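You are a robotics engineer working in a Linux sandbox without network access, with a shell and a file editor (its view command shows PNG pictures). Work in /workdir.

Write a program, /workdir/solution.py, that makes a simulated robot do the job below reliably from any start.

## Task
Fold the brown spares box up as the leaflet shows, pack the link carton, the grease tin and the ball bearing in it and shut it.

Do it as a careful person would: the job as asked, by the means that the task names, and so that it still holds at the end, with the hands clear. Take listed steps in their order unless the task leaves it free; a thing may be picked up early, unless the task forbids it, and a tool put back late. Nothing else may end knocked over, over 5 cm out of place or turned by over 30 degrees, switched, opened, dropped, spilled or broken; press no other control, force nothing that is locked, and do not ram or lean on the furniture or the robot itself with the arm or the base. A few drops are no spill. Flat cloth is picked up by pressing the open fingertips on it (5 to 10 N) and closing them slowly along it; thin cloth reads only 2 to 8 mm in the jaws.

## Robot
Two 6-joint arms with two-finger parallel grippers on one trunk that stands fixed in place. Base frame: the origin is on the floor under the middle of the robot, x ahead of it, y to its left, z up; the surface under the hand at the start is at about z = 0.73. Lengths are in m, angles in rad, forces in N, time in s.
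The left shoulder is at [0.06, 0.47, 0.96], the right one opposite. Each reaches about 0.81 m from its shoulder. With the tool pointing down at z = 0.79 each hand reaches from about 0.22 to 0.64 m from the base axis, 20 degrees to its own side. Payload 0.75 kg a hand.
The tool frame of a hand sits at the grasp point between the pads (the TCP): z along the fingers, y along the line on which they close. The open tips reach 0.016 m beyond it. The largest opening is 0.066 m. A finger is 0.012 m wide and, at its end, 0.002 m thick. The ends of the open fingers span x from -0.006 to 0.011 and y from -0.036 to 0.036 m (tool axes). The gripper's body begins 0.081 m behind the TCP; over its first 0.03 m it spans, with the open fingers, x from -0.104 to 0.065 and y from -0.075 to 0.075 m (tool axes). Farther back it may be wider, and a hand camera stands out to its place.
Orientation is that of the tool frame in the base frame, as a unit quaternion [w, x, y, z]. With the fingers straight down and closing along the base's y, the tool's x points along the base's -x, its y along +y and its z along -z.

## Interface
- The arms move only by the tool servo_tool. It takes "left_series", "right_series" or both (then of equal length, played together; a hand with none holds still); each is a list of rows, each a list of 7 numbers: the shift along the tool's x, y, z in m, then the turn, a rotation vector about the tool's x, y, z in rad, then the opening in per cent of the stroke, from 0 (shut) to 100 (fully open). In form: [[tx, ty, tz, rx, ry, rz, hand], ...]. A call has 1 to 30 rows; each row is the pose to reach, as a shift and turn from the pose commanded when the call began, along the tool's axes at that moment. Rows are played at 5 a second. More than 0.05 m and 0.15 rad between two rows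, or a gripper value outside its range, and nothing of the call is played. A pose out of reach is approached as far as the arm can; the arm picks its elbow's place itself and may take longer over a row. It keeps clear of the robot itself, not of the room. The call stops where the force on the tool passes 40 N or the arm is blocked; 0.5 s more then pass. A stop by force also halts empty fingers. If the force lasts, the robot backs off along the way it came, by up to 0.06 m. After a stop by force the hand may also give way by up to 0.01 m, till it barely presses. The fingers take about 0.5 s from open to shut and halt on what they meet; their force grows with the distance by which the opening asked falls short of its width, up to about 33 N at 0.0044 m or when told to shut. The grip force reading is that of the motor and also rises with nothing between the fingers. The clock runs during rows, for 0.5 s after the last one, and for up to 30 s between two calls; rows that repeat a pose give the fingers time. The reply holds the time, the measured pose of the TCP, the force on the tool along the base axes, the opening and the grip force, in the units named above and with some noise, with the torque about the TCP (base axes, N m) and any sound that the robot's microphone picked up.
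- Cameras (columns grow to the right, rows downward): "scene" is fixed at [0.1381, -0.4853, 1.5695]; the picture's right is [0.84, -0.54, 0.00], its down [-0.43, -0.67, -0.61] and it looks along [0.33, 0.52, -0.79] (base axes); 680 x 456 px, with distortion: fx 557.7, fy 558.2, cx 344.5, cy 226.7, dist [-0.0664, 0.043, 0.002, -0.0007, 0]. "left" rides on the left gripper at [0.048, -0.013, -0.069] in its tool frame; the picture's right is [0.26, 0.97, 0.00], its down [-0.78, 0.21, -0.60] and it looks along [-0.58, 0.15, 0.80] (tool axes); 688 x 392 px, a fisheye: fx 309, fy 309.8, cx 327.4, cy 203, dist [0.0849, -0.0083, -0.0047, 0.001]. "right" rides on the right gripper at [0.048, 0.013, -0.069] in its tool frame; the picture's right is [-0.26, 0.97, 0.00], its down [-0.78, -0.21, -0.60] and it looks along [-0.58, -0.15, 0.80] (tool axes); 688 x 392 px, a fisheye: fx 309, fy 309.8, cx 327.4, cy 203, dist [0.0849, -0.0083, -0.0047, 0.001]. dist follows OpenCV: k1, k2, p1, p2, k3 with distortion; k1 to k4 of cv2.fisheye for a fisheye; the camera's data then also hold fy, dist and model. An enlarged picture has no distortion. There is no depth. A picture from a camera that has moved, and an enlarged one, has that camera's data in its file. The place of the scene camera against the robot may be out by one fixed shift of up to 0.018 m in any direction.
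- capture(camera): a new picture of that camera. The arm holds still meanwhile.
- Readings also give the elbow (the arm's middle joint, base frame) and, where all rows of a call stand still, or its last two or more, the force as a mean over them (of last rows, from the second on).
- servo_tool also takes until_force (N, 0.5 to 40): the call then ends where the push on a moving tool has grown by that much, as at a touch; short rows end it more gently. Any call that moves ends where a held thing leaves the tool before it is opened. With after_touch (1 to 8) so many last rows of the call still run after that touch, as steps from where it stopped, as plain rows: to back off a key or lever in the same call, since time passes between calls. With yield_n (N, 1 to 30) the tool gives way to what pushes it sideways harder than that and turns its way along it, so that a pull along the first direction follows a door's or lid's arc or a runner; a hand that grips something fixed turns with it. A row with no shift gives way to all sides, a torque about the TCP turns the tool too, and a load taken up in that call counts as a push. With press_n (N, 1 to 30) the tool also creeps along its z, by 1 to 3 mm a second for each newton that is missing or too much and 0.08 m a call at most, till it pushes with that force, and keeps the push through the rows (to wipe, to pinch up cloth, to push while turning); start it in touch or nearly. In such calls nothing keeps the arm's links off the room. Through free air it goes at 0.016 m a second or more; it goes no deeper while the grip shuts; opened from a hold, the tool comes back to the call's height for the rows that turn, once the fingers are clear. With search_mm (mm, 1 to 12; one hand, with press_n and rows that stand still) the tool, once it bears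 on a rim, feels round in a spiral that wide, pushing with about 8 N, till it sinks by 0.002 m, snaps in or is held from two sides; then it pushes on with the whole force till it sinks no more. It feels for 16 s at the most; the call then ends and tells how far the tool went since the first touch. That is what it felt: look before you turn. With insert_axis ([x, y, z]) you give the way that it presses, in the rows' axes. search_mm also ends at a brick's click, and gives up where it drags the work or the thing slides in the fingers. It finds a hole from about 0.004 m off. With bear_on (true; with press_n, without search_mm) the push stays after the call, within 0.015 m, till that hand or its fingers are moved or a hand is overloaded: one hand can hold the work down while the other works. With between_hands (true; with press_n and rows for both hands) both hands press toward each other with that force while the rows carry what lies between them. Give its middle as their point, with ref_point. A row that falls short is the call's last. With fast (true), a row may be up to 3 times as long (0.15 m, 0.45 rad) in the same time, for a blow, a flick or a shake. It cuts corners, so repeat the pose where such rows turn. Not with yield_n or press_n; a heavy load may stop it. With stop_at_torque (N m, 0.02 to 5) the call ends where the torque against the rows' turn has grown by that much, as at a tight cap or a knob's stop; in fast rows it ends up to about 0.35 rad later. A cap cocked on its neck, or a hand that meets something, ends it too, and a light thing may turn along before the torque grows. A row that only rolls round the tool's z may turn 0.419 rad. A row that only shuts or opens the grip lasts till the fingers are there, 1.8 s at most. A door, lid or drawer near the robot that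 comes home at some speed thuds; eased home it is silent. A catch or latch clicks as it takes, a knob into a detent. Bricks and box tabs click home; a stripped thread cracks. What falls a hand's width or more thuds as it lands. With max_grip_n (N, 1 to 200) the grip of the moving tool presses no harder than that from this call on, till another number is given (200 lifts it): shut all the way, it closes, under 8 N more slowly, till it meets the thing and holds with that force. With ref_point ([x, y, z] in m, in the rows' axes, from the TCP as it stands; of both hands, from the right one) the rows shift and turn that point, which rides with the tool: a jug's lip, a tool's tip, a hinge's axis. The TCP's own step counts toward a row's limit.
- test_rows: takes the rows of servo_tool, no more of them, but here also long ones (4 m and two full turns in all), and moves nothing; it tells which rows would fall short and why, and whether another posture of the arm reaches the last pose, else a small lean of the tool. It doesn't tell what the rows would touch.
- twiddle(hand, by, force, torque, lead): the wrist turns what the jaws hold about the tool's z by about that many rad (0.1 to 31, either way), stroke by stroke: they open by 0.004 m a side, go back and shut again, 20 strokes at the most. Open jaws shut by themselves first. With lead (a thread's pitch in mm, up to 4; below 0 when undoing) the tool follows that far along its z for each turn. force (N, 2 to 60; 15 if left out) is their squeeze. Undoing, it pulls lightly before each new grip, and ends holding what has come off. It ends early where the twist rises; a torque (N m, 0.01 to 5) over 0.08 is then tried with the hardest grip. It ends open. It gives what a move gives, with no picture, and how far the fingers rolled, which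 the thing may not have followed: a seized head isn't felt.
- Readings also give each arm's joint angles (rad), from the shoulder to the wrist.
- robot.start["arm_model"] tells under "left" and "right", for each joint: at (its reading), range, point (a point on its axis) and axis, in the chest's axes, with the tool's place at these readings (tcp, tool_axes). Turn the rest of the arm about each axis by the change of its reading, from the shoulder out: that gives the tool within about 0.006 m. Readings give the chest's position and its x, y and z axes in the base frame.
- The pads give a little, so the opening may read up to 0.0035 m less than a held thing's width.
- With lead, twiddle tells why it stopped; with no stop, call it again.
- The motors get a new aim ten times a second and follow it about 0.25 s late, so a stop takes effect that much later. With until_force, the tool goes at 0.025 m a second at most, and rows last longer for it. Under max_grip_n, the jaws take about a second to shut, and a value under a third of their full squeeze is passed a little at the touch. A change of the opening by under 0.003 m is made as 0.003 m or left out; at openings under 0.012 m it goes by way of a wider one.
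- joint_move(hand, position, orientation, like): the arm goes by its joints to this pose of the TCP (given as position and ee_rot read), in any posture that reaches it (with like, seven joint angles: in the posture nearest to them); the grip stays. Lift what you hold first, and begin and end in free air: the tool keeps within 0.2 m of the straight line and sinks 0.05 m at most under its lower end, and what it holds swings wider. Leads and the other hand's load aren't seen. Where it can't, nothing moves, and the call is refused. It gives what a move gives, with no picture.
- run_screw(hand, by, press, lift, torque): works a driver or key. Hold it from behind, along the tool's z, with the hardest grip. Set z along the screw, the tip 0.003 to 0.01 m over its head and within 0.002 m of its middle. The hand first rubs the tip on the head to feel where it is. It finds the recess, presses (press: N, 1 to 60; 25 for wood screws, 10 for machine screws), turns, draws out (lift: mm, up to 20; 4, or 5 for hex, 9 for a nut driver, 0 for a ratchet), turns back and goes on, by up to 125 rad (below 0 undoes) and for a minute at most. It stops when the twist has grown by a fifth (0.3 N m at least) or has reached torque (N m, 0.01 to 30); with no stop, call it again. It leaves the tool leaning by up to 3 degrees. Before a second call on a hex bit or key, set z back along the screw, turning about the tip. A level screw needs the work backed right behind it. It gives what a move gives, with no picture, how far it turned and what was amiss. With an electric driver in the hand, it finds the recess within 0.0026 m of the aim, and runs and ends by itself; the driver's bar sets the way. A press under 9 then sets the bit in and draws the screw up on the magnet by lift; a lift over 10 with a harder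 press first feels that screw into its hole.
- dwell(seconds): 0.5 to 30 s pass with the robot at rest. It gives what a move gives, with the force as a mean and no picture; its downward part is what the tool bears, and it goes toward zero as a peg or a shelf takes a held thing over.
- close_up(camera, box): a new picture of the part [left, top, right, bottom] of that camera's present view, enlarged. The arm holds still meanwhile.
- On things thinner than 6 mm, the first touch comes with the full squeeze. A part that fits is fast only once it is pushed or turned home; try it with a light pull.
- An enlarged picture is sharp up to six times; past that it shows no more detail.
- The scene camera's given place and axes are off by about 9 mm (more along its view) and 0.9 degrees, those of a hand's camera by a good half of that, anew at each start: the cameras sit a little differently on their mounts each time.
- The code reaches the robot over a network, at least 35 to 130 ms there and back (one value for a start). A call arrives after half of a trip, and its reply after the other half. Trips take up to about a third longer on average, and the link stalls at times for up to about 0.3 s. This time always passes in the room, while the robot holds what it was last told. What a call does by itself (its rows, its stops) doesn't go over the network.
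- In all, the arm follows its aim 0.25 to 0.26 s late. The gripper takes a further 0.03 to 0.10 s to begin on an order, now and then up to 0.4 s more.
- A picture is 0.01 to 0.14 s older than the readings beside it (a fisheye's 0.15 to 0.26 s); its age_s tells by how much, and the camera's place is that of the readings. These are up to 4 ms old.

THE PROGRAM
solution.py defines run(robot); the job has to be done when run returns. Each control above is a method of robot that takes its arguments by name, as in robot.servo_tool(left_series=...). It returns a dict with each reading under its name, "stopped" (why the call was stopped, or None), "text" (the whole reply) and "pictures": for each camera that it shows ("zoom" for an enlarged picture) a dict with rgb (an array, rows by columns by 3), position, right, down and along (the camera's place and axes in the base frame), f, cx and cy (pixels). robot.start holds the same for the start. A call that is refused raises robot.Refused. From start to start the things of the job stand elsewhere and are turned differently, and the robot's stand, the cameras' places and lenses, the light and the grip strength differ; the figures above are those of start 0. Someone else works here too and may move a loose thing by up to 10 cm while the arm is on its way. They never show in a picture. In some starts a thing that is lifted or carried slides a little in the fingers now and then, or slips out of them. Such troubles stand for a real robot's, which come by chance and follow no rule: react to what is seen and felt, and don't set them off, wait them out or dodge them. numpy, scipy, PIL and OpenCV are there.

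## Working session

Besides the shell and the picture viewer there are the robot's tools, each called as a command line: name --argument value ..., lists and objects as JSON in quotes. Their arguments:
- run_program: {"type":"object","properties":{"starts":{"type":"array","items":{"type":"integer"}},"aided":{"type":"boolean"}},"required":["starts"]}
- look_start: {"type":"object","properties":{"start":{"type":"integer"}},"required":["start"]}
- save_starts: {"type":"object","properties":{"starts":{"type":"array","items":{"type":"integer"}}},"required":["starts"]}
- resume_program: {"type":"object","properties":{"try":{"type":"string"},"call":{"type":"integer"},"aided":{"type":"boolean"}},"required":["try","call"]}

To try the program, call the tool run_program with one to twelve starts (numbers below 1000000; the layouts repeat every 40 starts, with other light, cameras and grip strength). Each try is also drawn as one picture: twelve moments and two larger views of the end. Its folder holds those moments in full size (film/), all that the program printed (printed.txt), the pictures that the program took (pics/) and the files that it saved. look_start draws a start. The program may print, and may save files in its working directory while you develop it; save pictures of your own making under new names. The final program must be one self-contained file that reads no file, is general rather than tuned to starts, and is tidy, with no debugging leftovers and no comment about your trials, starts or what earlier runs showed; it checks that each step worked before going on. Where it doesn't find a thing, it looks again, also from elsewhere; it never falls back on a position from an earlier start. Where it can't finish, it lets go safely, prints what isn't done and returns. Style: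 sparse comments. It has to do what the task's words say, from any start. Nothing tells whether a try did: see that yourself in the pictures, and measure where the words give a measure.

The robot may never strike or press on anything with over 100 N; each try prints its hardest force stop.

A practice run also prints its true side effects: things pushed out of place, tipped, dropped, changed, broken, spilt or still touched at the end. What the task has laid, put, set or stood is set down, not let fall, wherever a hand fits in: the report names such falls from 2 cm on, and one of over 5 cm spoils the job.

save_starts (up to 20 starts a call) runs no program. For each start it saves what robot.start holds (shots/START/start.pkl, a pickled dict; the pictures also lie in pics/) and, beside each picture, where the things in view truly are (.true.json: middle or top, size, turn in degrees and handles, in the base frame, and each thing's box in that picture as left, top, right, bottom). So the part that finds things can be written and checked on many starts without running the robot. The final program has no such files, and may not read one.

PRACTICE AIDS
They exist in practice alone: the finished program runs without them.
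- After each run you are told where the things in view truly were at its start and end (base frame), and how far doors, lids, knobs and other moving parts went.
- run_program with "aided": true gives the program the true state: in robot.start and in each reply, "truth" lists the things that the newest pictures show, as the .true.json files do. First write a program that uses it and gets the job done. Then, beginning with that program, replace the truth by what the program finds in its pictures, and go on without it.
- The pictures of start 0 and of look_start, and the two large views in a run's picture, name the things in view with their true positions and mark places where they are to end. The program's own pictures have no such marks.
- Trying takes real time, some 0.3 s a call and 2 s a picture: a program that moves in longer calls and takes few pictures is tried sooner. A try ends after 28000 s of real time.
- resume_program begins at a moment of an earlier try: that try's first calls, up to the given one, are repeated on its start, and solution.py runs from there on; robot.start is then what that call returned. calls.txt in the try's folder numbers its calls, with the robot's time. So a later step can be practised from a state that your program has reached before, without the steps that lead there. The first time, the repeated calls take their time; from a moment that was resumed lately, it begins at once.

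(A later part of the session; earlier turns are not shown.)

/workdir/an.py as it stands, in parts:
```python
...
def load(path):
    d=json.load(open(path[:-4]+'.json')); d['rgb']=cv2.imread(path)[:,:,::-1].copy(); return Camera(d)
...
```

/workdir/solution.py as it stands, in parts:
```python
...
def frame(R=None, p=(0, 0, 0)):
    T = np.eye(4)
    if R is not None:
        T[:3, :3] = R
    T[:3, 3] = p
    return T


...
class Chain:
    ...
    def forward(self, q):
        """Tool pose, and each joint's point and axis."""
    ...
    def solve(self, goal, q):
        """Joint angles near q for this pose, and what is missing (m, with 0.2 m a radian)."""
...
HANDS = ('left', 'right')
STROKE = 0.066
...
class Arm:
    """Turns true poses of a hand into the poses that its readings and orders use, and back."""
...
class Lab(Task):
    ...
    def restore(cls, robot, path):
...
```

```bash
cd /workdir; sed -n '196,203p;316,321p' runs/072_start2/calls.txt | tr '\n' ';'; echo; sed -n '220,226p;248,252p' runs/072_start33/calls.txt| tr '\n' ';'; echo; grep -n shove runs/072_start2/log.txt | sed -n '4,12p' | cut -c1-150; ls runs/072_start2/film runs/072_start33/film | tr '\n' ' '
cat > t9.py <<'E'
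import sys,pickle,os
os.chdir('/tmp'); sys.path.insert(0,'/workdir')
from solution import *
np.set_printoptions(suppress=True,linewidth=200,precision=3)
st=pickle.load(open('/workdir/shots/12/start.pkl','rb'))
class R_:
    start=st; Refused=Exception
def dry(run,ck,code,show):
    g=Lab.restore(R_(),f'/workdir/runs/{run}/ck_{ck}.pkl'); g.peeks=False; n=[g.robot.n]
    def servo(**kw):
        n[0]+=1; rep=dict(text='',stopped=None)
        for h in HANDS:
            a=g.arms[h]; q=a.q; T=a.chain.forward(q)[0]
            for i,r in enumerate(kw.get(h+'_series',[])):
                T=a.cmd@frame(Rot.from_rotvec(r[3:6]).as_matrix(),r[:3]); q,m=a.chain.solve(T,q)
                if n[0] in show: print(n[0],h,i+1,T[:3,3],q)
            if h+'_series' in kw: q=a.chain.solve(g._goal[h],q+a.offset)[0]-a.offset; T=a.chain.forward(q)[0]
            Q=np.zeros(7); Q[a.chain.used]=q; x,y,z,w=Rot.from_matrix(T[:3,:3]).as_quat()
            rep.update({h+'_position':T[:3,3],h+'_ee_rot':[w,x,y,z],h+'_joint angles':Q,h+'_finger_gap':kw[h+'_series'][-1][6]*STROKE/100 if h+'_series' in kw else a.gap,h+'_force':np.zeros(3),h+'_grip_force':0})
        return rep
    class F:
        n=0;t=0;servo_tool=staticmethod(servo)
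        def joint_move(s,**k): return servo()
    g.robot=F(); g._goal={}
    old=Arm.orders
    def orders(a,rows):
        o=old(a,rows); g._goal[a.hand]=o[:30][-1]['goal']; return o
    Arm.orders=orders
    try: exec(code,{**globals(),'g':g})
    finally: Arm.orders=old
if __name__=='__main__': dry(sys.argv[1],sys.argv[2],sys.argv[3],eval(sys.argv[4]))
E
python3 t9.py 072_start2 fold_sides "g.drag(planar(0.43,0.138,0))" "range(197,204)" | tail -32
```

```text
196 347.7 s close_up;197 351.9 s servo_tool;198 352.7 s servo_tool;199 353.9 s servo_tool;200 355.5 s servo_tool;201 356.3 s servo_tool;202 357.5 s servo_tool;203 358.9 s servo_tool;316 582.5 s close_up;317 583.7 s servo_tool;318 584.5 s servo_tool;319 587.5 s servo_tool;320 588.5 s servo_tool;321 589.6 s servo_tool;
220 418.2 s close_up;221 424.1 s servo_tool;222 424.8 s servo_tool;223 426.0 s servo_tool;224 427.5 s servo_tool;225 431.8 s servo_tool;226 433.0 s servo_tool;248 476.3 s close_up;249 477.5 s servo_tool;250 478.2 s servo_tool;251 481.7 s servo_tool;252 482.8 s servo_tool;
11:[87 128s]     shove miss [-2.  1.] F [10.5 -0.7 19.6]
14:[101 153s]     shove miss [ 1. -0.] F [10.1  0.4 17. ]
15:[107 164s]     shove miss [2. 0.] F [-11.2  -0.2  17.9] [-2.  2.] F [ 7.2  5.2 13.9]
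44:[159 273s]     shove miss [1. 1.] F [ 6.9  4.4 17.5]
45:[165 285s]     shove miss [2. 1.] F [-11.8  -0.1  21.4] [-3.  2.] F [ 7.   3.2 15.4]
66:[219 386s]     shove miss [-1. -3.] F [-7.1  5.7 16.5]
67:[226 400s]     shove miss [ 0. -2.] F [10.5 -0.8 16. ] [ 5. -3.] F [-10.5   1.3  18.9]
68:[227 401s]     shove miss [ 1. -1.] F [ 7.3 -0.1 21.9] [ 5. -3.] F [-9.9  4.8 18.4]
69:[228 402s]     shove miss [ 1. -1.] F [ 4.7  0.7 22.3] [ 5. -3.] F [-11.4   3.3  18.9]
runs/072_start2/film: 00_0s.png 01_48s.png 02_85s.png 03_144s.png 04_231s.png 05_331s.png 06_517s.png 07_683s.png 08_844s.png 09_1040s.png 10_1218s.png 11_1466s.png  runs/072_start33/film: 00_0s.png 01_26s.png 02_52s.png 03_72s.png 04_97s.png 05_128s.png 06_160s.png 07_209s.png 08_268s.png 09_316s.png 10_402s.png 11_493s.png 197 left 10 [0.369 0.418 0.901] [ 0.069 -0.044  2.194  0.191  0.928 -1.031]
197 left 11 [0.379 0.406 0.89 ] [ 0.09   0.017  2.17   0.224  0.896 -1.147]
197 left 12 [0.39  0.395 0.878] [ 0.109  0.078  2.14   0.256  0.871 -1.265]
197 left 13 [0.4   0.383 0.866] [ 0.128  0.141  2.105  0.288  0.852 -1.384]
197 left 14 [0.41  0.372 0.855] [ 0.145  0.205  2.064  0.318  0.84  -1.503]
197 left 15 [0.42  0.36  0.843] [ 0.163  0.268  2.018  0.345  0.834 -1.619]
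197 left 16 [0.414 0.361 0.818] [ 0.163  0.319  2.05   0.369  0.774 -1.654]
197 left 17 [0.414 0.361 0.797] [ 0.163  0.373  2.06   0.398  0.715 -1.692]
197 left 18 [0.413 0.36  0.775] [ 0.163  0.43   2.065  0.431  0.66  -1.735]
198 left 1 [0.414 0.36  0.758] [ 0.163  0.48   2.063  0.462  0.615 -1.774]
199 left 1 [0.415 0.36  0.754] [ 0.163  0.493  2.06   0.47   0.605 -1.784]
199 left 2 [0.416 0.359 0.75 ] [ 0.163  0.506  2.056  0.479  0.594 -1.795]
199 left 3 [0.416 0.359 0.75 ] [ 0.163  0.506  2.056  0.479  0.594 -1.795]
200 left 1 [0.411 0.361 0.746] [ 0.163  0.511  2.066  0.475  0.594 -1.795]
200 left 2 [0.408 0.362 0.743] [ 0.163  0.516  2.069  0.47   0.593 -1.795]
200 left 3 [0.406 0.362 0.741] [ 0.163  0.521  2.072  0.468  0.593 -1.795]
200 left 4 [0.403 0.363 0.739] [ 0.163  0.526  2.076  0.466  0.592 -1.795]
200 left 5 [0.403 0.363 0.739] [ 0.163  0.526  2.076  0.466  0.592 -1.795]
201 left 1 [0.404 0.352 0.739] [ 0.191  0.531  2.065  0.467  0.592 -1.76 ]
201 left 2 [0.41  0.34  0.741] [ 0.22   0.536  2.04   0.467  0.592 -1.735]
201 left 3 [0.411 0.33  0.741] [ 0.248  0.541  2.027  0.467  0.592 -1.711]
201 left 4 [0.412 0.319 0.741] [ 0.275  0.547  2.012  0.465  0.594 -1.685]
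201 left 5 [0.412 0.308 0.742] [ 0.302  0.554  1.996  0.463  0.597 -1.659]
201 left 6 [0.412 0.297 0.742] [ 0.329  0.56   1.98   0.46   0.6   -1.633]
201 left 7 [0.412 0.297 0.742] [ 0.329  0.56   1.98   0.46   0.6   -1.633]
202 left 1 [0.411 0.301 0.742] [ 0.32   0.556  1.99   0.463  0.6   -1.633]
202 left 2 [0.422 0.305 0.752] [ 0.301  0.535  1.98   0.46   0.6   -1.633]
202 left 3 [0.429 0.307 0.757] [ 0.292  0.526  1.972  0.458  0.601 -1.633]
202 left 4 [0.433 0.31  0.761] [ 0.283  0.518  1.969  0.455  0.602 -1.633]
202 left 5 [0.43  0.311 0.767] [ 0.282  0.496  1.978  0.441  0.619 -1.616]
203 left 1 [0.426 0.316 0.78 ] [ 0.272  0.456  1.991  0.419  0.654 -1.598]
203 left 2 [0.426 0.321 0.794] [ 0.262  0.416  1.994  0.398  0.69  -1.582]
```

```bash
cd /workdir; ls; ls dev; wc -l dev/*.py; cat dev/mk.sh mk.sh 2>/dev/null
```

```text
__pycache__
an.py
cm.py
dev
fit_finger.py
fit_outline.py
kt.py
lg.sh
mk.sh
mkx.py
mont.py
pics
pt.py
runs
rv.py
shots
solution.py
start0
t1.py
t2.py
t3.py
t4.py
t5.py
t6.py
t7.py
t8.py
t9.py
calib.py
core.py
eyes.py
job.py
kin.py
lab.py
lid.py
main.py
model.py
moves.py
old
pack.py
rig.py
vision.py
x.py
  122 dev/calib.py
  116 dev/core.py
   42 dev/eyes.py
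  149 dev/job.py
   48 dev/kin.py
  123 dev/lab.py
   73 dev/lid.py
  178 dev/main.py
   79 dev/model.py
  188 dev/moves.py
  104 dev/pack.py
  143 dev/rig.py
  196 dev/vision.py
    6 dev/x.py
 1567 total
#!/bin/sh
cd /workdir; (for f in core model vision kin rig calib moves eyes pack job lid main "$@"; do cat dev/$f.py; echo; echo; done) > solution.py; python3 -m py_compile solution.py && echo built
```

```bash
cd /workdir/dev; cat core.py model.py vision.py kin.py
```

```text
import heapq
import re

import numpy as np
import cv2
from scipy.spatial import ConvexHull
from scipy.spatial.transform import Rotation as Rot

UP = np.array([0.0, 0.0, 1.0])
TIP = 0.016


def unit(v):
    v = np.asarray(v, float)
    return v / np.linalg.norm(v)


def frame(R=None, p=(0, 0, 0)):
    T = np.eye(4)
    if R is not None:
        T[:3, :3] = R
    T[:3, 3] = p
    return T


def rot(axis, deg):
    return Rot.from_rotvec(unit(axis) * np.radians(deg)).as_matrix()


def inv(T):
    return frame(T[:3, :3].T, -T[:3, :3].T @ T[:3, 3])


def apply(T, pts):
    return np.asarray(pts, float) @ T[:3, :3].T + T[:3, 3]


def rotvec(R):
    return Rot.from_matrix(R).as_rotvec()


def axes(z, y):
    """Tool axes with the fingers along z, closing as nearly as possible along y."""
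    z = unit(z)
    y = unit(np.asarray(y, float) - z * np.dot(y, z))
    return np.column_stack([np.cross(y, z), y, z])


def blend(A, B, s):
    R = A[:3, :3] @ Rot.from_rotvec(s * rotvec(A[:3, :3].T @ B[:3, :3])).as_matrix()
    return frame(R, (1 - s) * A[:3, 3] + s * B[:3, 3])


def planar(x, y, yaw, z=0.73):
    return frame(rot(UP, yaw), (x, y, z))


def read_pose(reply, hand):
    w, x, y, z = reply[hand + '_ee_rot']
    return frame(Rot.from_quat([x, y, z, w]).as_matrix(), reply[hand + '_position'])


class Camera:
    def __init__(self, pic):
        self.rgb = pic['rgb']
        R = np.column_stack([pic['right'], pic['down'], pic['along']]).astype(float)
        self.T = frame(Rot.from_matrix(R).as_matrix(), pic['position'])
        self.f = np.array([pic['f'], pic.get('fy', pic['f'])], float)
        self.c = np.array([pic['cx'], pic['cy']], float)
        self.model = pic.get('model')
        self.dist = np.array(pic.get('dist', []), float)

    def pixels(self, P):
        """Pixels of points given in the camera's axes."""
        P = np.asarray(P, float)
        x, y, z = P[..., 0], P[..., 1], P[..., 2]
        k = self.dist
        if self.model == 'fisheye':
            r = np.maximum(np.hypot(x, y), 1e-9)
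            t = np.minimum(np.arctan2(r, z), 1.55)
            s = t * (1 + t**2 * (k[0] + t**2 * (k[1] + t**2 * (k[2] + t**2 * k[3])))) / r
            u, v = x * s, y * s
        else:
            z = np.maximum(z, 1e-3)
            u, v = x / z, y / z
            if len(k):
                r2 = np.minimum(u * u + v * v, 2.0)
                s = 1 + r2 * (k[0] + r2 * (k[1] + r2 * k[4]))
                u, v = (u * s + 2 * k[2] * u * v + k[3] * (r2 + 2 * u * u),
                        v * s + k[2] * (r2 + 2 * v * v) + 2 * k[3] * u * v)
        return np.stack([u, v], -1) * self.f + self.c

    def project(self, P):
        return self.pixels(apply(inv(self.T), P))

    def rays(self, px):
        """Unit rays in the base frame through these pixels."""
        px = np.asarray(px, float).reshape(-1, 2)
        n = (px - self.c) / self.f
        if self.model == 'fisheye':
            k = self.dist
            r = np.maximum(np.linalg.norm(n, axis=1), 1e-9)
            t = r.copy()
            for _ in range(12):
                t = r / (1 + t**2 * (k[0] + t**2 * (k[1] + t**2 * (k[2] + t**2 * k[3]))))
            d = np.column_stack([n * (np.sin(t) / r)[:, None], np.cos(t)])
        else:
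            if len(self.dist):
                n = cv2.undistortPoints(n[:, None], np.eye(3), self.dist)[:, 0]
            d = np.column_stack([n, np.ones(len(n))])
            d /= np.linalg.norm(d, axis=1)[:, None]
        return d @ self.T[:3, :3].T

    def on_plane(self, px, z):
        d = self.rays(px)
        return self.T[:3, 3] + d * ((z - self.T[2, 3]) / np.minimum(d[:, 2], -1e-6))[:, None]
TABLE = 0.73
CARD = 3.0


def card_panels():
    """Panels of the blank in mm: parent, hinge point, hinge axis, outline, and which of its edges are cut."""
    P = {
        'base': (None, (0, 0), (1, 0), [(-81.5, -86.6), (81.5, -86.6), (81.5, 86.6), (-81.5, 86.6)], []),
        'front': ('base', (0, -86.6), (-1, 0), [(-82, -136.6), (82, -136.6), (82, -86.6), (-82, -86.6)], [1, 3]),
        'top': ('front', (0, -136.6), (-1, 0), [(-78.5, -143.3), (78.5, -143.3), (78.5, -136.6), (-78.5, -136.6)], []),
        'inner': ('top', (0, -143.3), (-1, 0),
                  [(-75.7, -190), (-62, -190), (-60, -192.9), (-29, -192.9), (-27, -190), (27, -190), (29, -192.9),
                   (60, -192.9), (62, -190), (75.7, -190), (78.3, -143.3), (-78.3, -143.3)], [2, 4, 6, 9, 11]),
        'back': ('base', (0, 86.6), (1, 0), [(-81.5, 86.6), (81.5, 86.6), (81.5, 136.7), (-81.5, 136.7)], [1, 3]),
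        'lid': ('back', (0, 136.7), (1, 0), [(-77, 136.7), (77, 136.7), (77, 300), (-77, 300)], []),
        'flap': ('lid', (0, 300), (1, 0), [(-71.5, 300), (71.5, 300), (60.3, 340), (-60.3, 340)], [1, 2, 3]),
    }
    half = {
        'side': ('base', (81.5, 0), (0, -1), [(81.5, -83.2), (131.6, -83.2), (131.6, 83.2), (81.5, 83.2)], [1]),
        'fear': ('side', (0, -83.2), (-1, 0), [(83.5, -141.8), (119.5, -141.8), (129.6, -121), (129.6, -83.2), (83.5, -83.2)], [0, 1, 2]),
        'bear': ('side', (0, 83.2), (1, 0), [(84.5, 83.2), (129.5, 83.2), (129.5, 120.7), (119.5, 141.1), (84.5, 141.1)], [1, 2, 3]),
        'wing': ('lid', (77, 0), (0, -1), [(77, 142.6), (89.9, 147.5), (101.7, 159.6), (109.9, 172.2), (118.6, 189.4),
                                           (118.6, 276), (77, 292.3)], [0, 1, 2, 3, 4, 5]),
    }
    for name, (parent, at, axis, outline, cut) in half.items():
        for s in '+-':
            k = 1 if s == '+' else -1
            P[name + s] = (parent + s if parent in half else parent, (k * at[0], at[1]), (axis[0], k * axis[1]),
                           [(k * x, y) for x, y in outline], cut)
    return P


PANELS = card_panels()
SLOTS = [[(k * 26.3, -81.2), (k * 63, -81.2), (k * 63, -76.4), (k * 26.3, -76.4)] for k in (1, -1)]


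def panel_frames(angles):
    """For each panel, the transform from its place in the flat blank to the box frame (m)."""
    F = {}
    for name, (parent, at, axis, _, _) in PANELS.items():
        if parent is None:
            F[name] = np.eye(4)
            continue
        a = angles.get(name, 0.0)
        if a:
            p = np.array([*at, CARD / 2]) / 1000
            R = rot([*axis, 0], a)
            F[name] = F[parent] @ frame(R, p - R @ p)
        else:
            F[name] = F[parent]
    return F


def on_panel(name, x, y, angles, z=CARD / 2):
    return apply(panel_frames(angles)[name], np.array([x, y, z]) / 1000)


def edge_samples(spacing=6.0):
    """Points along the cut edges: panel name, place and outward normal in the flat blank."""
    out = []
    loops = [(n, p[3], p[4], 1) for n, p in PANELS.items()] + [('base', s, [0, 1, 2, 3], -1) for s in SLOTS]
    for name, outline, cut, sense in loops:
        V = np.array(outline, float)
        area = np.sum(V[:, 0] * np.roll(V[:, 1], -1) - V[:, 1] * np.roll(V[:, 0], -1))
        for i in cut:
            a, b = V[i], V[(i + 1) % len(V)]
            length = np.linalg.norm(b - a)
            n = np.array([b[1] - a[1], a[0] - b[0]]) / length * np.sign(area) * sense
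            m = max(1, int(round(length / spacing)))
            out += [(name, a + (b - a) * (k + 0.5) / m, n, sense < 0) for k in range(m)]
    return (np.array([o[0] for o in out]), np.array([o[1] for o in out]), np.array([o[2] for o in out]),
            np.array([o[3] for o in out]))


CARTON, TIN, BEARING = 'link carton', 'grease tin', 'ball bearing'
HEIGHT = 0.018
THINGS = {TIN: dict(size=(0.052, 0.052), grip=16, spot=(-34, -22)),
          BEARING: dict(size=(0.047, 0.047), grip=20, spot=(35, -23)),
          CARTON: dict(size=(0.072, 0.042), grip=8, spot=(0, 38))}
MOUNT = {h: frame(Rot.from_matrix([[0.2565 * k, -0.7755, -0.5769], [0.9665, 0.2059 * k, 0.1529 * k],
                                   [0.0, -0.5968, 0.8024]]).as_matrix(), (0.0477, -0.0126 * k, -0.0697))
         for h, k in (('left', 1), ('right', -1))}
EDGES = edge_samples()


def chroma(rgb):
    im = cv2.blur(rgb, (3, 3)).astype(np.float32) + 2
    return np.log(im[..., 0] / im[..., 1]), np.log(im[..., 2] / im[..., 1]), im.mean(2)


def card_mask(rgb):
    """Pixels of the card's colour, and of the table's."""
    a, b, v = chroma(rgb)
    seed = (a > 0.1) & (a < 0.45) & (a - b > 0.38) & (a - b < 0.9) & (v > 50)
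    if seed.sum() < 50:
        return seed, a < -0.06
    a0, b0, v0 = np.median(a[seed]), np.median(b[seed]), np.median(v[seed])
    card = (np.hypot((a - a0) * 1.3, b - b0) < 0.14) & (v > 0.3 * v0)
    return card, (a < a0 - 0.25) & (b < b0 + 0.3) & (v > 0.25 * v0)


def sample(img, uv):
    uv = uv.astype(np.float32)
    flat = uv.reshape(-1, uv.shape[-2], 2)
    out = cv2.remap(img, flat[..., 0], flat[..., 1], cv2.INTER_LINEAR, borderMode=cv2.BORDER_REPLICATE)
    return out.reshape(uv.shape[:-1] + img.shape[2:])


def in_picture(cam, uv, margin=3):
    h, w = cam.rgb.shape[:2]
    ok = (uv[..., 0] > margin) & (uv[..., 1] > margin) & (uv[..., 0] < w - 1 - margin) & (uv[..., 1] < h - 1 - margin)
    if cam.model == 'fisheye':
        ok &= np.linalg.norm((uv - cam.c) / cam.f, axis=-1) < 1.12
    return ok


def steepest(profiles, steps):
    """Place and size of the steepest fall of each profile."""
    g = -np.gradient(profiles, axis=1) / (steps[1] - steps[0])
    j = np.clip(g.argmax(1), 1, len(steps) - 2)
    i = np.arange(len(j))
    lo, mid, hi = g[i, j - 1], g[i, j], g[i, j + 1]
    d = np.clip(0.5 * (lo - hi) / np.minimum(lo - 2 * mid + hi, -1e-6), -1, 1)
    return steps[j] + d * (steps[1] - steps[0]), mid * ((j > 1) & (j < len(steps) - 2))


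def gauss_newton(residual, x, prior, scale, rounds=4, centre=None):
    """Robust least squares; prior holds the standard deviation of each parameter about centre."""
    x = np.array(x, float)
    prior = np.asarray(prior, float)
    centre = np.zeros(len(x)) if centre is None else centre
    for _ in range(rounds):
        r = residual(x)
        J = np.column_stack([(residual(x + d) - r) / d.sum() for d in np.diag(np.minimum(prior, 0.1) * 1e-3)])
        w = 1 / (1 + (r / scale) ** 2) / scale**2
        H = J.T @ (J * w[:, None]) + np.diag(prior**-2.0)
        x -= np.linalg.solve(H, J.T @ (w * r) + (x - centre) / prior**2)
    return x, np.linalg.inv(H)


def nudge(x):
    return frame(Rot.from_rotvec(x[3:6]).as_matrix(), x[:3])


def fit_mount(cam, hand, gap):
    """The hand camera's pose in the tool frame, from the outline of the fingertips against the card."""
    A, B, S = [], [], []
    for k in (-1, 1):
        g = gap * 500
        a, b, c = np.array([[8.2, g + 2.1, 16], [8.2, g - 0.15, 16], [-1.5, g - 0.15, 16]])
        for p, q in ((a + 40 * np.array([0.213, 0.394, -1]), a), (b, c), (c, c + 40 * np.array([-0.349, 0.093, -1]))):
            for t in np.linspace(0.15, 0.85, 9):
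                A.append((p + (q - p) * t) * [1, k, 1] / 1000)
                B.append((q - p) * [1, k, 1] / 1e5)
                S.append(k)
    A, B, S = np.array(A), np.array(B), np.array(S)
    grey = cv2.GaussianBlur(np.sqrt(cam.rgb.astype(np.float32).mean(2)), (0, 0), 0.7)

    def outline(x):
        E = inv(MOUNT[hand] @ nudge(x))
        u = cam.pixels(apply(E, A))
        t = cam.pixels(apply(E, A + B)) - u
        t /= np.linalg.norm(t, axis=1)[:, None]
        return u, np.column_stack([-t[:, 1], t[:, 0]]) * S[:, None]

    def contrast(x):
        u, n = outline(x)
        v = sample(grey, u[:, None] + np.array([-4.0, 4.0])[None, :, None] * n[:, None])
        return np.clip(v[:, 1] - v[:, 0], -2, 3).sum()

    grid = np.arange(-0.012, 0.0121, 0.0015)
    x = max((np.array([a, b, c, 0, 0, 0]) for a in grid for b in grid for c in grid[::3]), key=contrast)
    for reach in (8, 5, 3, 3):
        u, n = outline(x)
        steps = np.linspace(-reach, reach, 4 * reach + 1)
        at, size = steepest(-sample(grey, u[:, None] + steps[None, :, None] * n[:, None]) ** 2, steps)
        seen, ok = u + at[:, None] * n, size > 6
        x, _ = gauss_newton(lambda x: ((seen - outline(x)[0]) * n).sum(1) * ok, x, [0.005] * 3 + [0.007] * 3, reach / 6)
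    miss = np.abs(((seen - outline(x)[0]) * n).sum(1))
    return MOUNT[hand] @ nudge(x), np.mean(ok & (miss < 0.7))


def search_blank(cam, centre, reach, yaws):
    """Coarse place (x, y, yaw) of the flat blank in a picture, and the share of it that matches."""
    cell = 0.004
    card, table = card_mask(cam.rgb)
    n = int((reach + 0.38) / cell)
    gy, gx = np.meshgrid(np.arange(-n, n + 1) * cell + centre[1], np.arange(-n, n + 1) * cell + centre[0])
    local = apply(inv(cam.T), np.stack([gx, gy, np.full_like(gx, TABLE + 0.003)], -1))
    uv = cam.pixels(local)
    seen = in_picture(cam, uv) & (local[..., 2] > 0.02)
    top = sample(card.astype(np.float32) - table, uv) * seen
    m = int(0.38 / cell)
    best = (-1e9,)
    for yaw in yaws:
        shape = np.zeros((2 * m + 1, 2 * m + 1), np.uint8)
        for p in PANELS.values():
            q = np.array(p[3]) / 1000 @ rot(UP, yaw)[:2, :2].T / cell + m
            cv2.fillPoly(shape, [np.round(q[:, ::-1] * 8).astype(np.int32)], 1, shift=3)
        ring = cv2.dilate(shape, np.ones((11, 11), np.uint8)) - shape
        score = cv2.matchTemplate(top, shape.astype(np.float32) - ring, cv2.TM_CCORR)
        i, j = np.unravel_index(score.argmax(), score.shape)
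        if score[i, j] > best[0]:
            best = (score[i, j], gx[i + m, 0], gy[0, j + m], yaw, score[i, j] / (shape.sum() + ring.sum()))
    return best[1:4], best[4]


def finger_shadow(cam, mount, gap):
    """The pixels of a hand camera that its own fingers hide."""
    mask = np.zeros(cam.rgb.shape[:2], np.uint8)
    for k in (-1, 1):
        V = finger_hull(gap, k)
        t = np.linspace(0, 1, 8)[:, None, None, None]
        P = (V[:, None] * t + V[None] * (1 - t)).reshape(-1, 3)
        uv = cam.pixels(apply(inv(mount), P))
        cv2.fillConvexPoly(mask, cv2.convexHull(uv.astype(np.int32)), 1)
    return cv2.dilate(mask, np.ones((9, 9), np.uint8)) > 0


def finger_hull(gap, k):
    g = gap * 500
    rings = [(16, -1.5, 8.2, -0.2, 2.1), (-38, -23, 23, 4.5, 23), (-52, -31, 33, 6, 25.5), (-62, -31, 33, 6.5, 25.5)]
    return np.array([(x, k * (g + y), z) for z, x0, x1, y0, y1 in rings for x in (x0, x1) for y in (y0, y1)]) / 1000


def edge_points(angles, eye):
    """The cut edges in the box frame, on the face that is turned to the eye: points, outward normals, tangents."""
    names, xy, nxy, _ = EDGES
    F = panel_frames(angles)
    P, N, D = np.zeros((3, len(names), 3))
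    for name, T in F.items():
        k = names == name
        mid = apply(T, np.column_stack([xy[k], np.full(k.sum(), CARD / 2)]) / 1000)
        facing = np.sign((eye - mid) @ T[:3, 2])[:, None]
        P[k] = mid + facing * T[:3, 2] * CARD / 2000
        N[k] = nxy[k] @ T[:3, :2].T
        D[k] = np.cross(N[k], T[:3, 2])
    return P, N, D


def fit_flat(cam, T, hidden=None, reaches=(14, 8, 5, 3, 2), prior=(0.03, 0.1)):
    """Refines T, the flat blank's pose in the camera's axes. Gives the pose, its covariance and the edge points that agree."""
    card, _ = card_mask(cam.rgb)
    card = cv2.blur(card.astype(np.float32), (3, 3))
    red = cv2.GaussianBlur(cam.rgb[..., 0].astype(np.float32), (0, 0), 0.7)
    P, N, D = edge_points({}, inv(T)[:3, 3])
    slot = EDGES[3]
    x = np.zeros(6)
    for reach in reaches:
        Tx = T @ nudge(x)
        u = cam.pixels(apply(Tx, P))
        t = cam.pixels(apply(Tx, P + D * 1e-4)) - u
        t /= np.linalg.norm(t, axis=1)[:, None]
        n = np.column_stack([-t[:, 1], t[:, 0]])
        scale = ((cam.pixels(apply(Tx, P + N * 1e-3)) - u) * n).sum(1)
        n *= np.sign(scale)[:, None]
        px = np.maximum(np.abs(scale) * reach, 3.0)
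        steps = np.linspace(-1, 1, 41)
        uv = u[:, None] + steps[None, :, None] * (n * px[:, None])[:, None]
        inside = sample(card, uv)
        at, size = steepest(inside if reach > 5 else sample(red, uv), steps)
        ok = in_picture(cam, uv).all(1) & (apply(Tx, P)[:, 2] > 0.02) & (inside[:, :3].mean(1) > 0.5) & (size > 0)
        ok &= np.where(slot, reach <= 3, inside[:, -3:].mean(1) < 0.5)
        if hidden is not None:
            ok &= sample(hidden.astype(np.float32), uv).max(1) < 0.5
        if ok.sum() < 12:
            return Tx, None, 0
        seen = (u + n * (at * px)[:, None])[ok]

        def miss(x):
            return ((seen - cam.pixels(apply(T @ nudge(x), P[ok]))) * n[ok]).sum(1)

        x, cov = gauss_newton(miss, x, [prior[0]] * 3 + [prior[1]] * 3, max(0.6, np.median(px[ok]) / 6))
    cam.marks = (seen, np.abs(miss(x)))
    return T @ nudge(x), cov, int(np.sum(np.abs(miss(x)) < 1.0))
class Chain:
    """One arm's six joints, from the robot's own description."""

    def __init__(self, start, hand):
        m = start['arm_model'][hand]
        self.used = [i for i, a in enumerate(m['axis']) if np.any(a)]
        chest = frame(np.array(start['chest axes'], float).T, start['chest position'])
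        self.at = np.array(m['at'])[self.used]
        self.range = np.array(m['range'])[self.used]
        self.point = apply(chest, np.array(m['point'])[self.used])
        self.axis = np.array([unit(chest[:3, :3] @ m['axis'][i]) for i in self.used])
        self.tool = chest @ frame(Rot.from_matrix(np.array(m['tool_axes']).T).as_matrix(), m['tcp'])
        self.shoulder = self.point[1]

    def forward(self, q):
        """Tool pose, and each joint's point and axis."""
        T = np.eye(4)
        points, dirs = np.zeros((2, 6, 3))
        for i in range(6):
            points[i], dirs[i] = T[:3, :3] @ self.point[i] + T[:3, 3], T[:3, :3] @ self.axis[i]
            R = cv2.Rodrigues(self.axis[i] * (q[i] - self.at[i]))[0]
            T = T @ frame(R, self.point[i] - R @ self.point[i])
        return T @ self.tool, points, dirs

    def jacobian(self, q):
        T, points, dirs = self.forward(q)
        return T, np.vstack([np.cross(dirs, T[:3, 3] - points).T, dirs.T])

    def weight(self, q):
        """About the torque that the arm's own weight puts on each joint."""
        T, P, D = self.forward(q)
        parts = (((P[1] + P[2]) / 2, 7.8, 1), ((P[2] + P[4]) / 2, 8.8, 3), (0.6 * P[4] + 0.4 * T[:3, 3], 10.8, 5))
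        return sum((np.cross(c - P, [0, 0, -w]) * D).sum(1) * (np.arange(6) <= last) for c, w, last in parts)

    def solve(self, goal, q):
        """Joint angles near q for this pose, and what is missing (m, with 0.2 m a radian)."""
        q = np.array(q, float)
        w = np.array([1, 1, 1, 0.2, 0.2, 0.2])
        for _ in range(40):
            T, J = self.jacobian(q)
            e = np.r_[goal[:3, 3] - T[:3, 3], cv2.Rodrigues(goal[:3, :3] @ T[:3, :3].T)[0][:, 0]] * w
            if np.linalg.norm(e) < 2e-4:
                break
            J = J * w[:, None]
            d = np.linalg.solve(J.T @ J + 1e-4 * np.eye(6), J.T @ e)
            q = np.clip(q + d * min(1, 0.3 / np.abs(d).max()), self.range[:, 0] + 0.03, self.range[:, 1] - 0.03)
            q[2] = max(q[2], 0.25)
        return q, np.linalg.norm(e)
```

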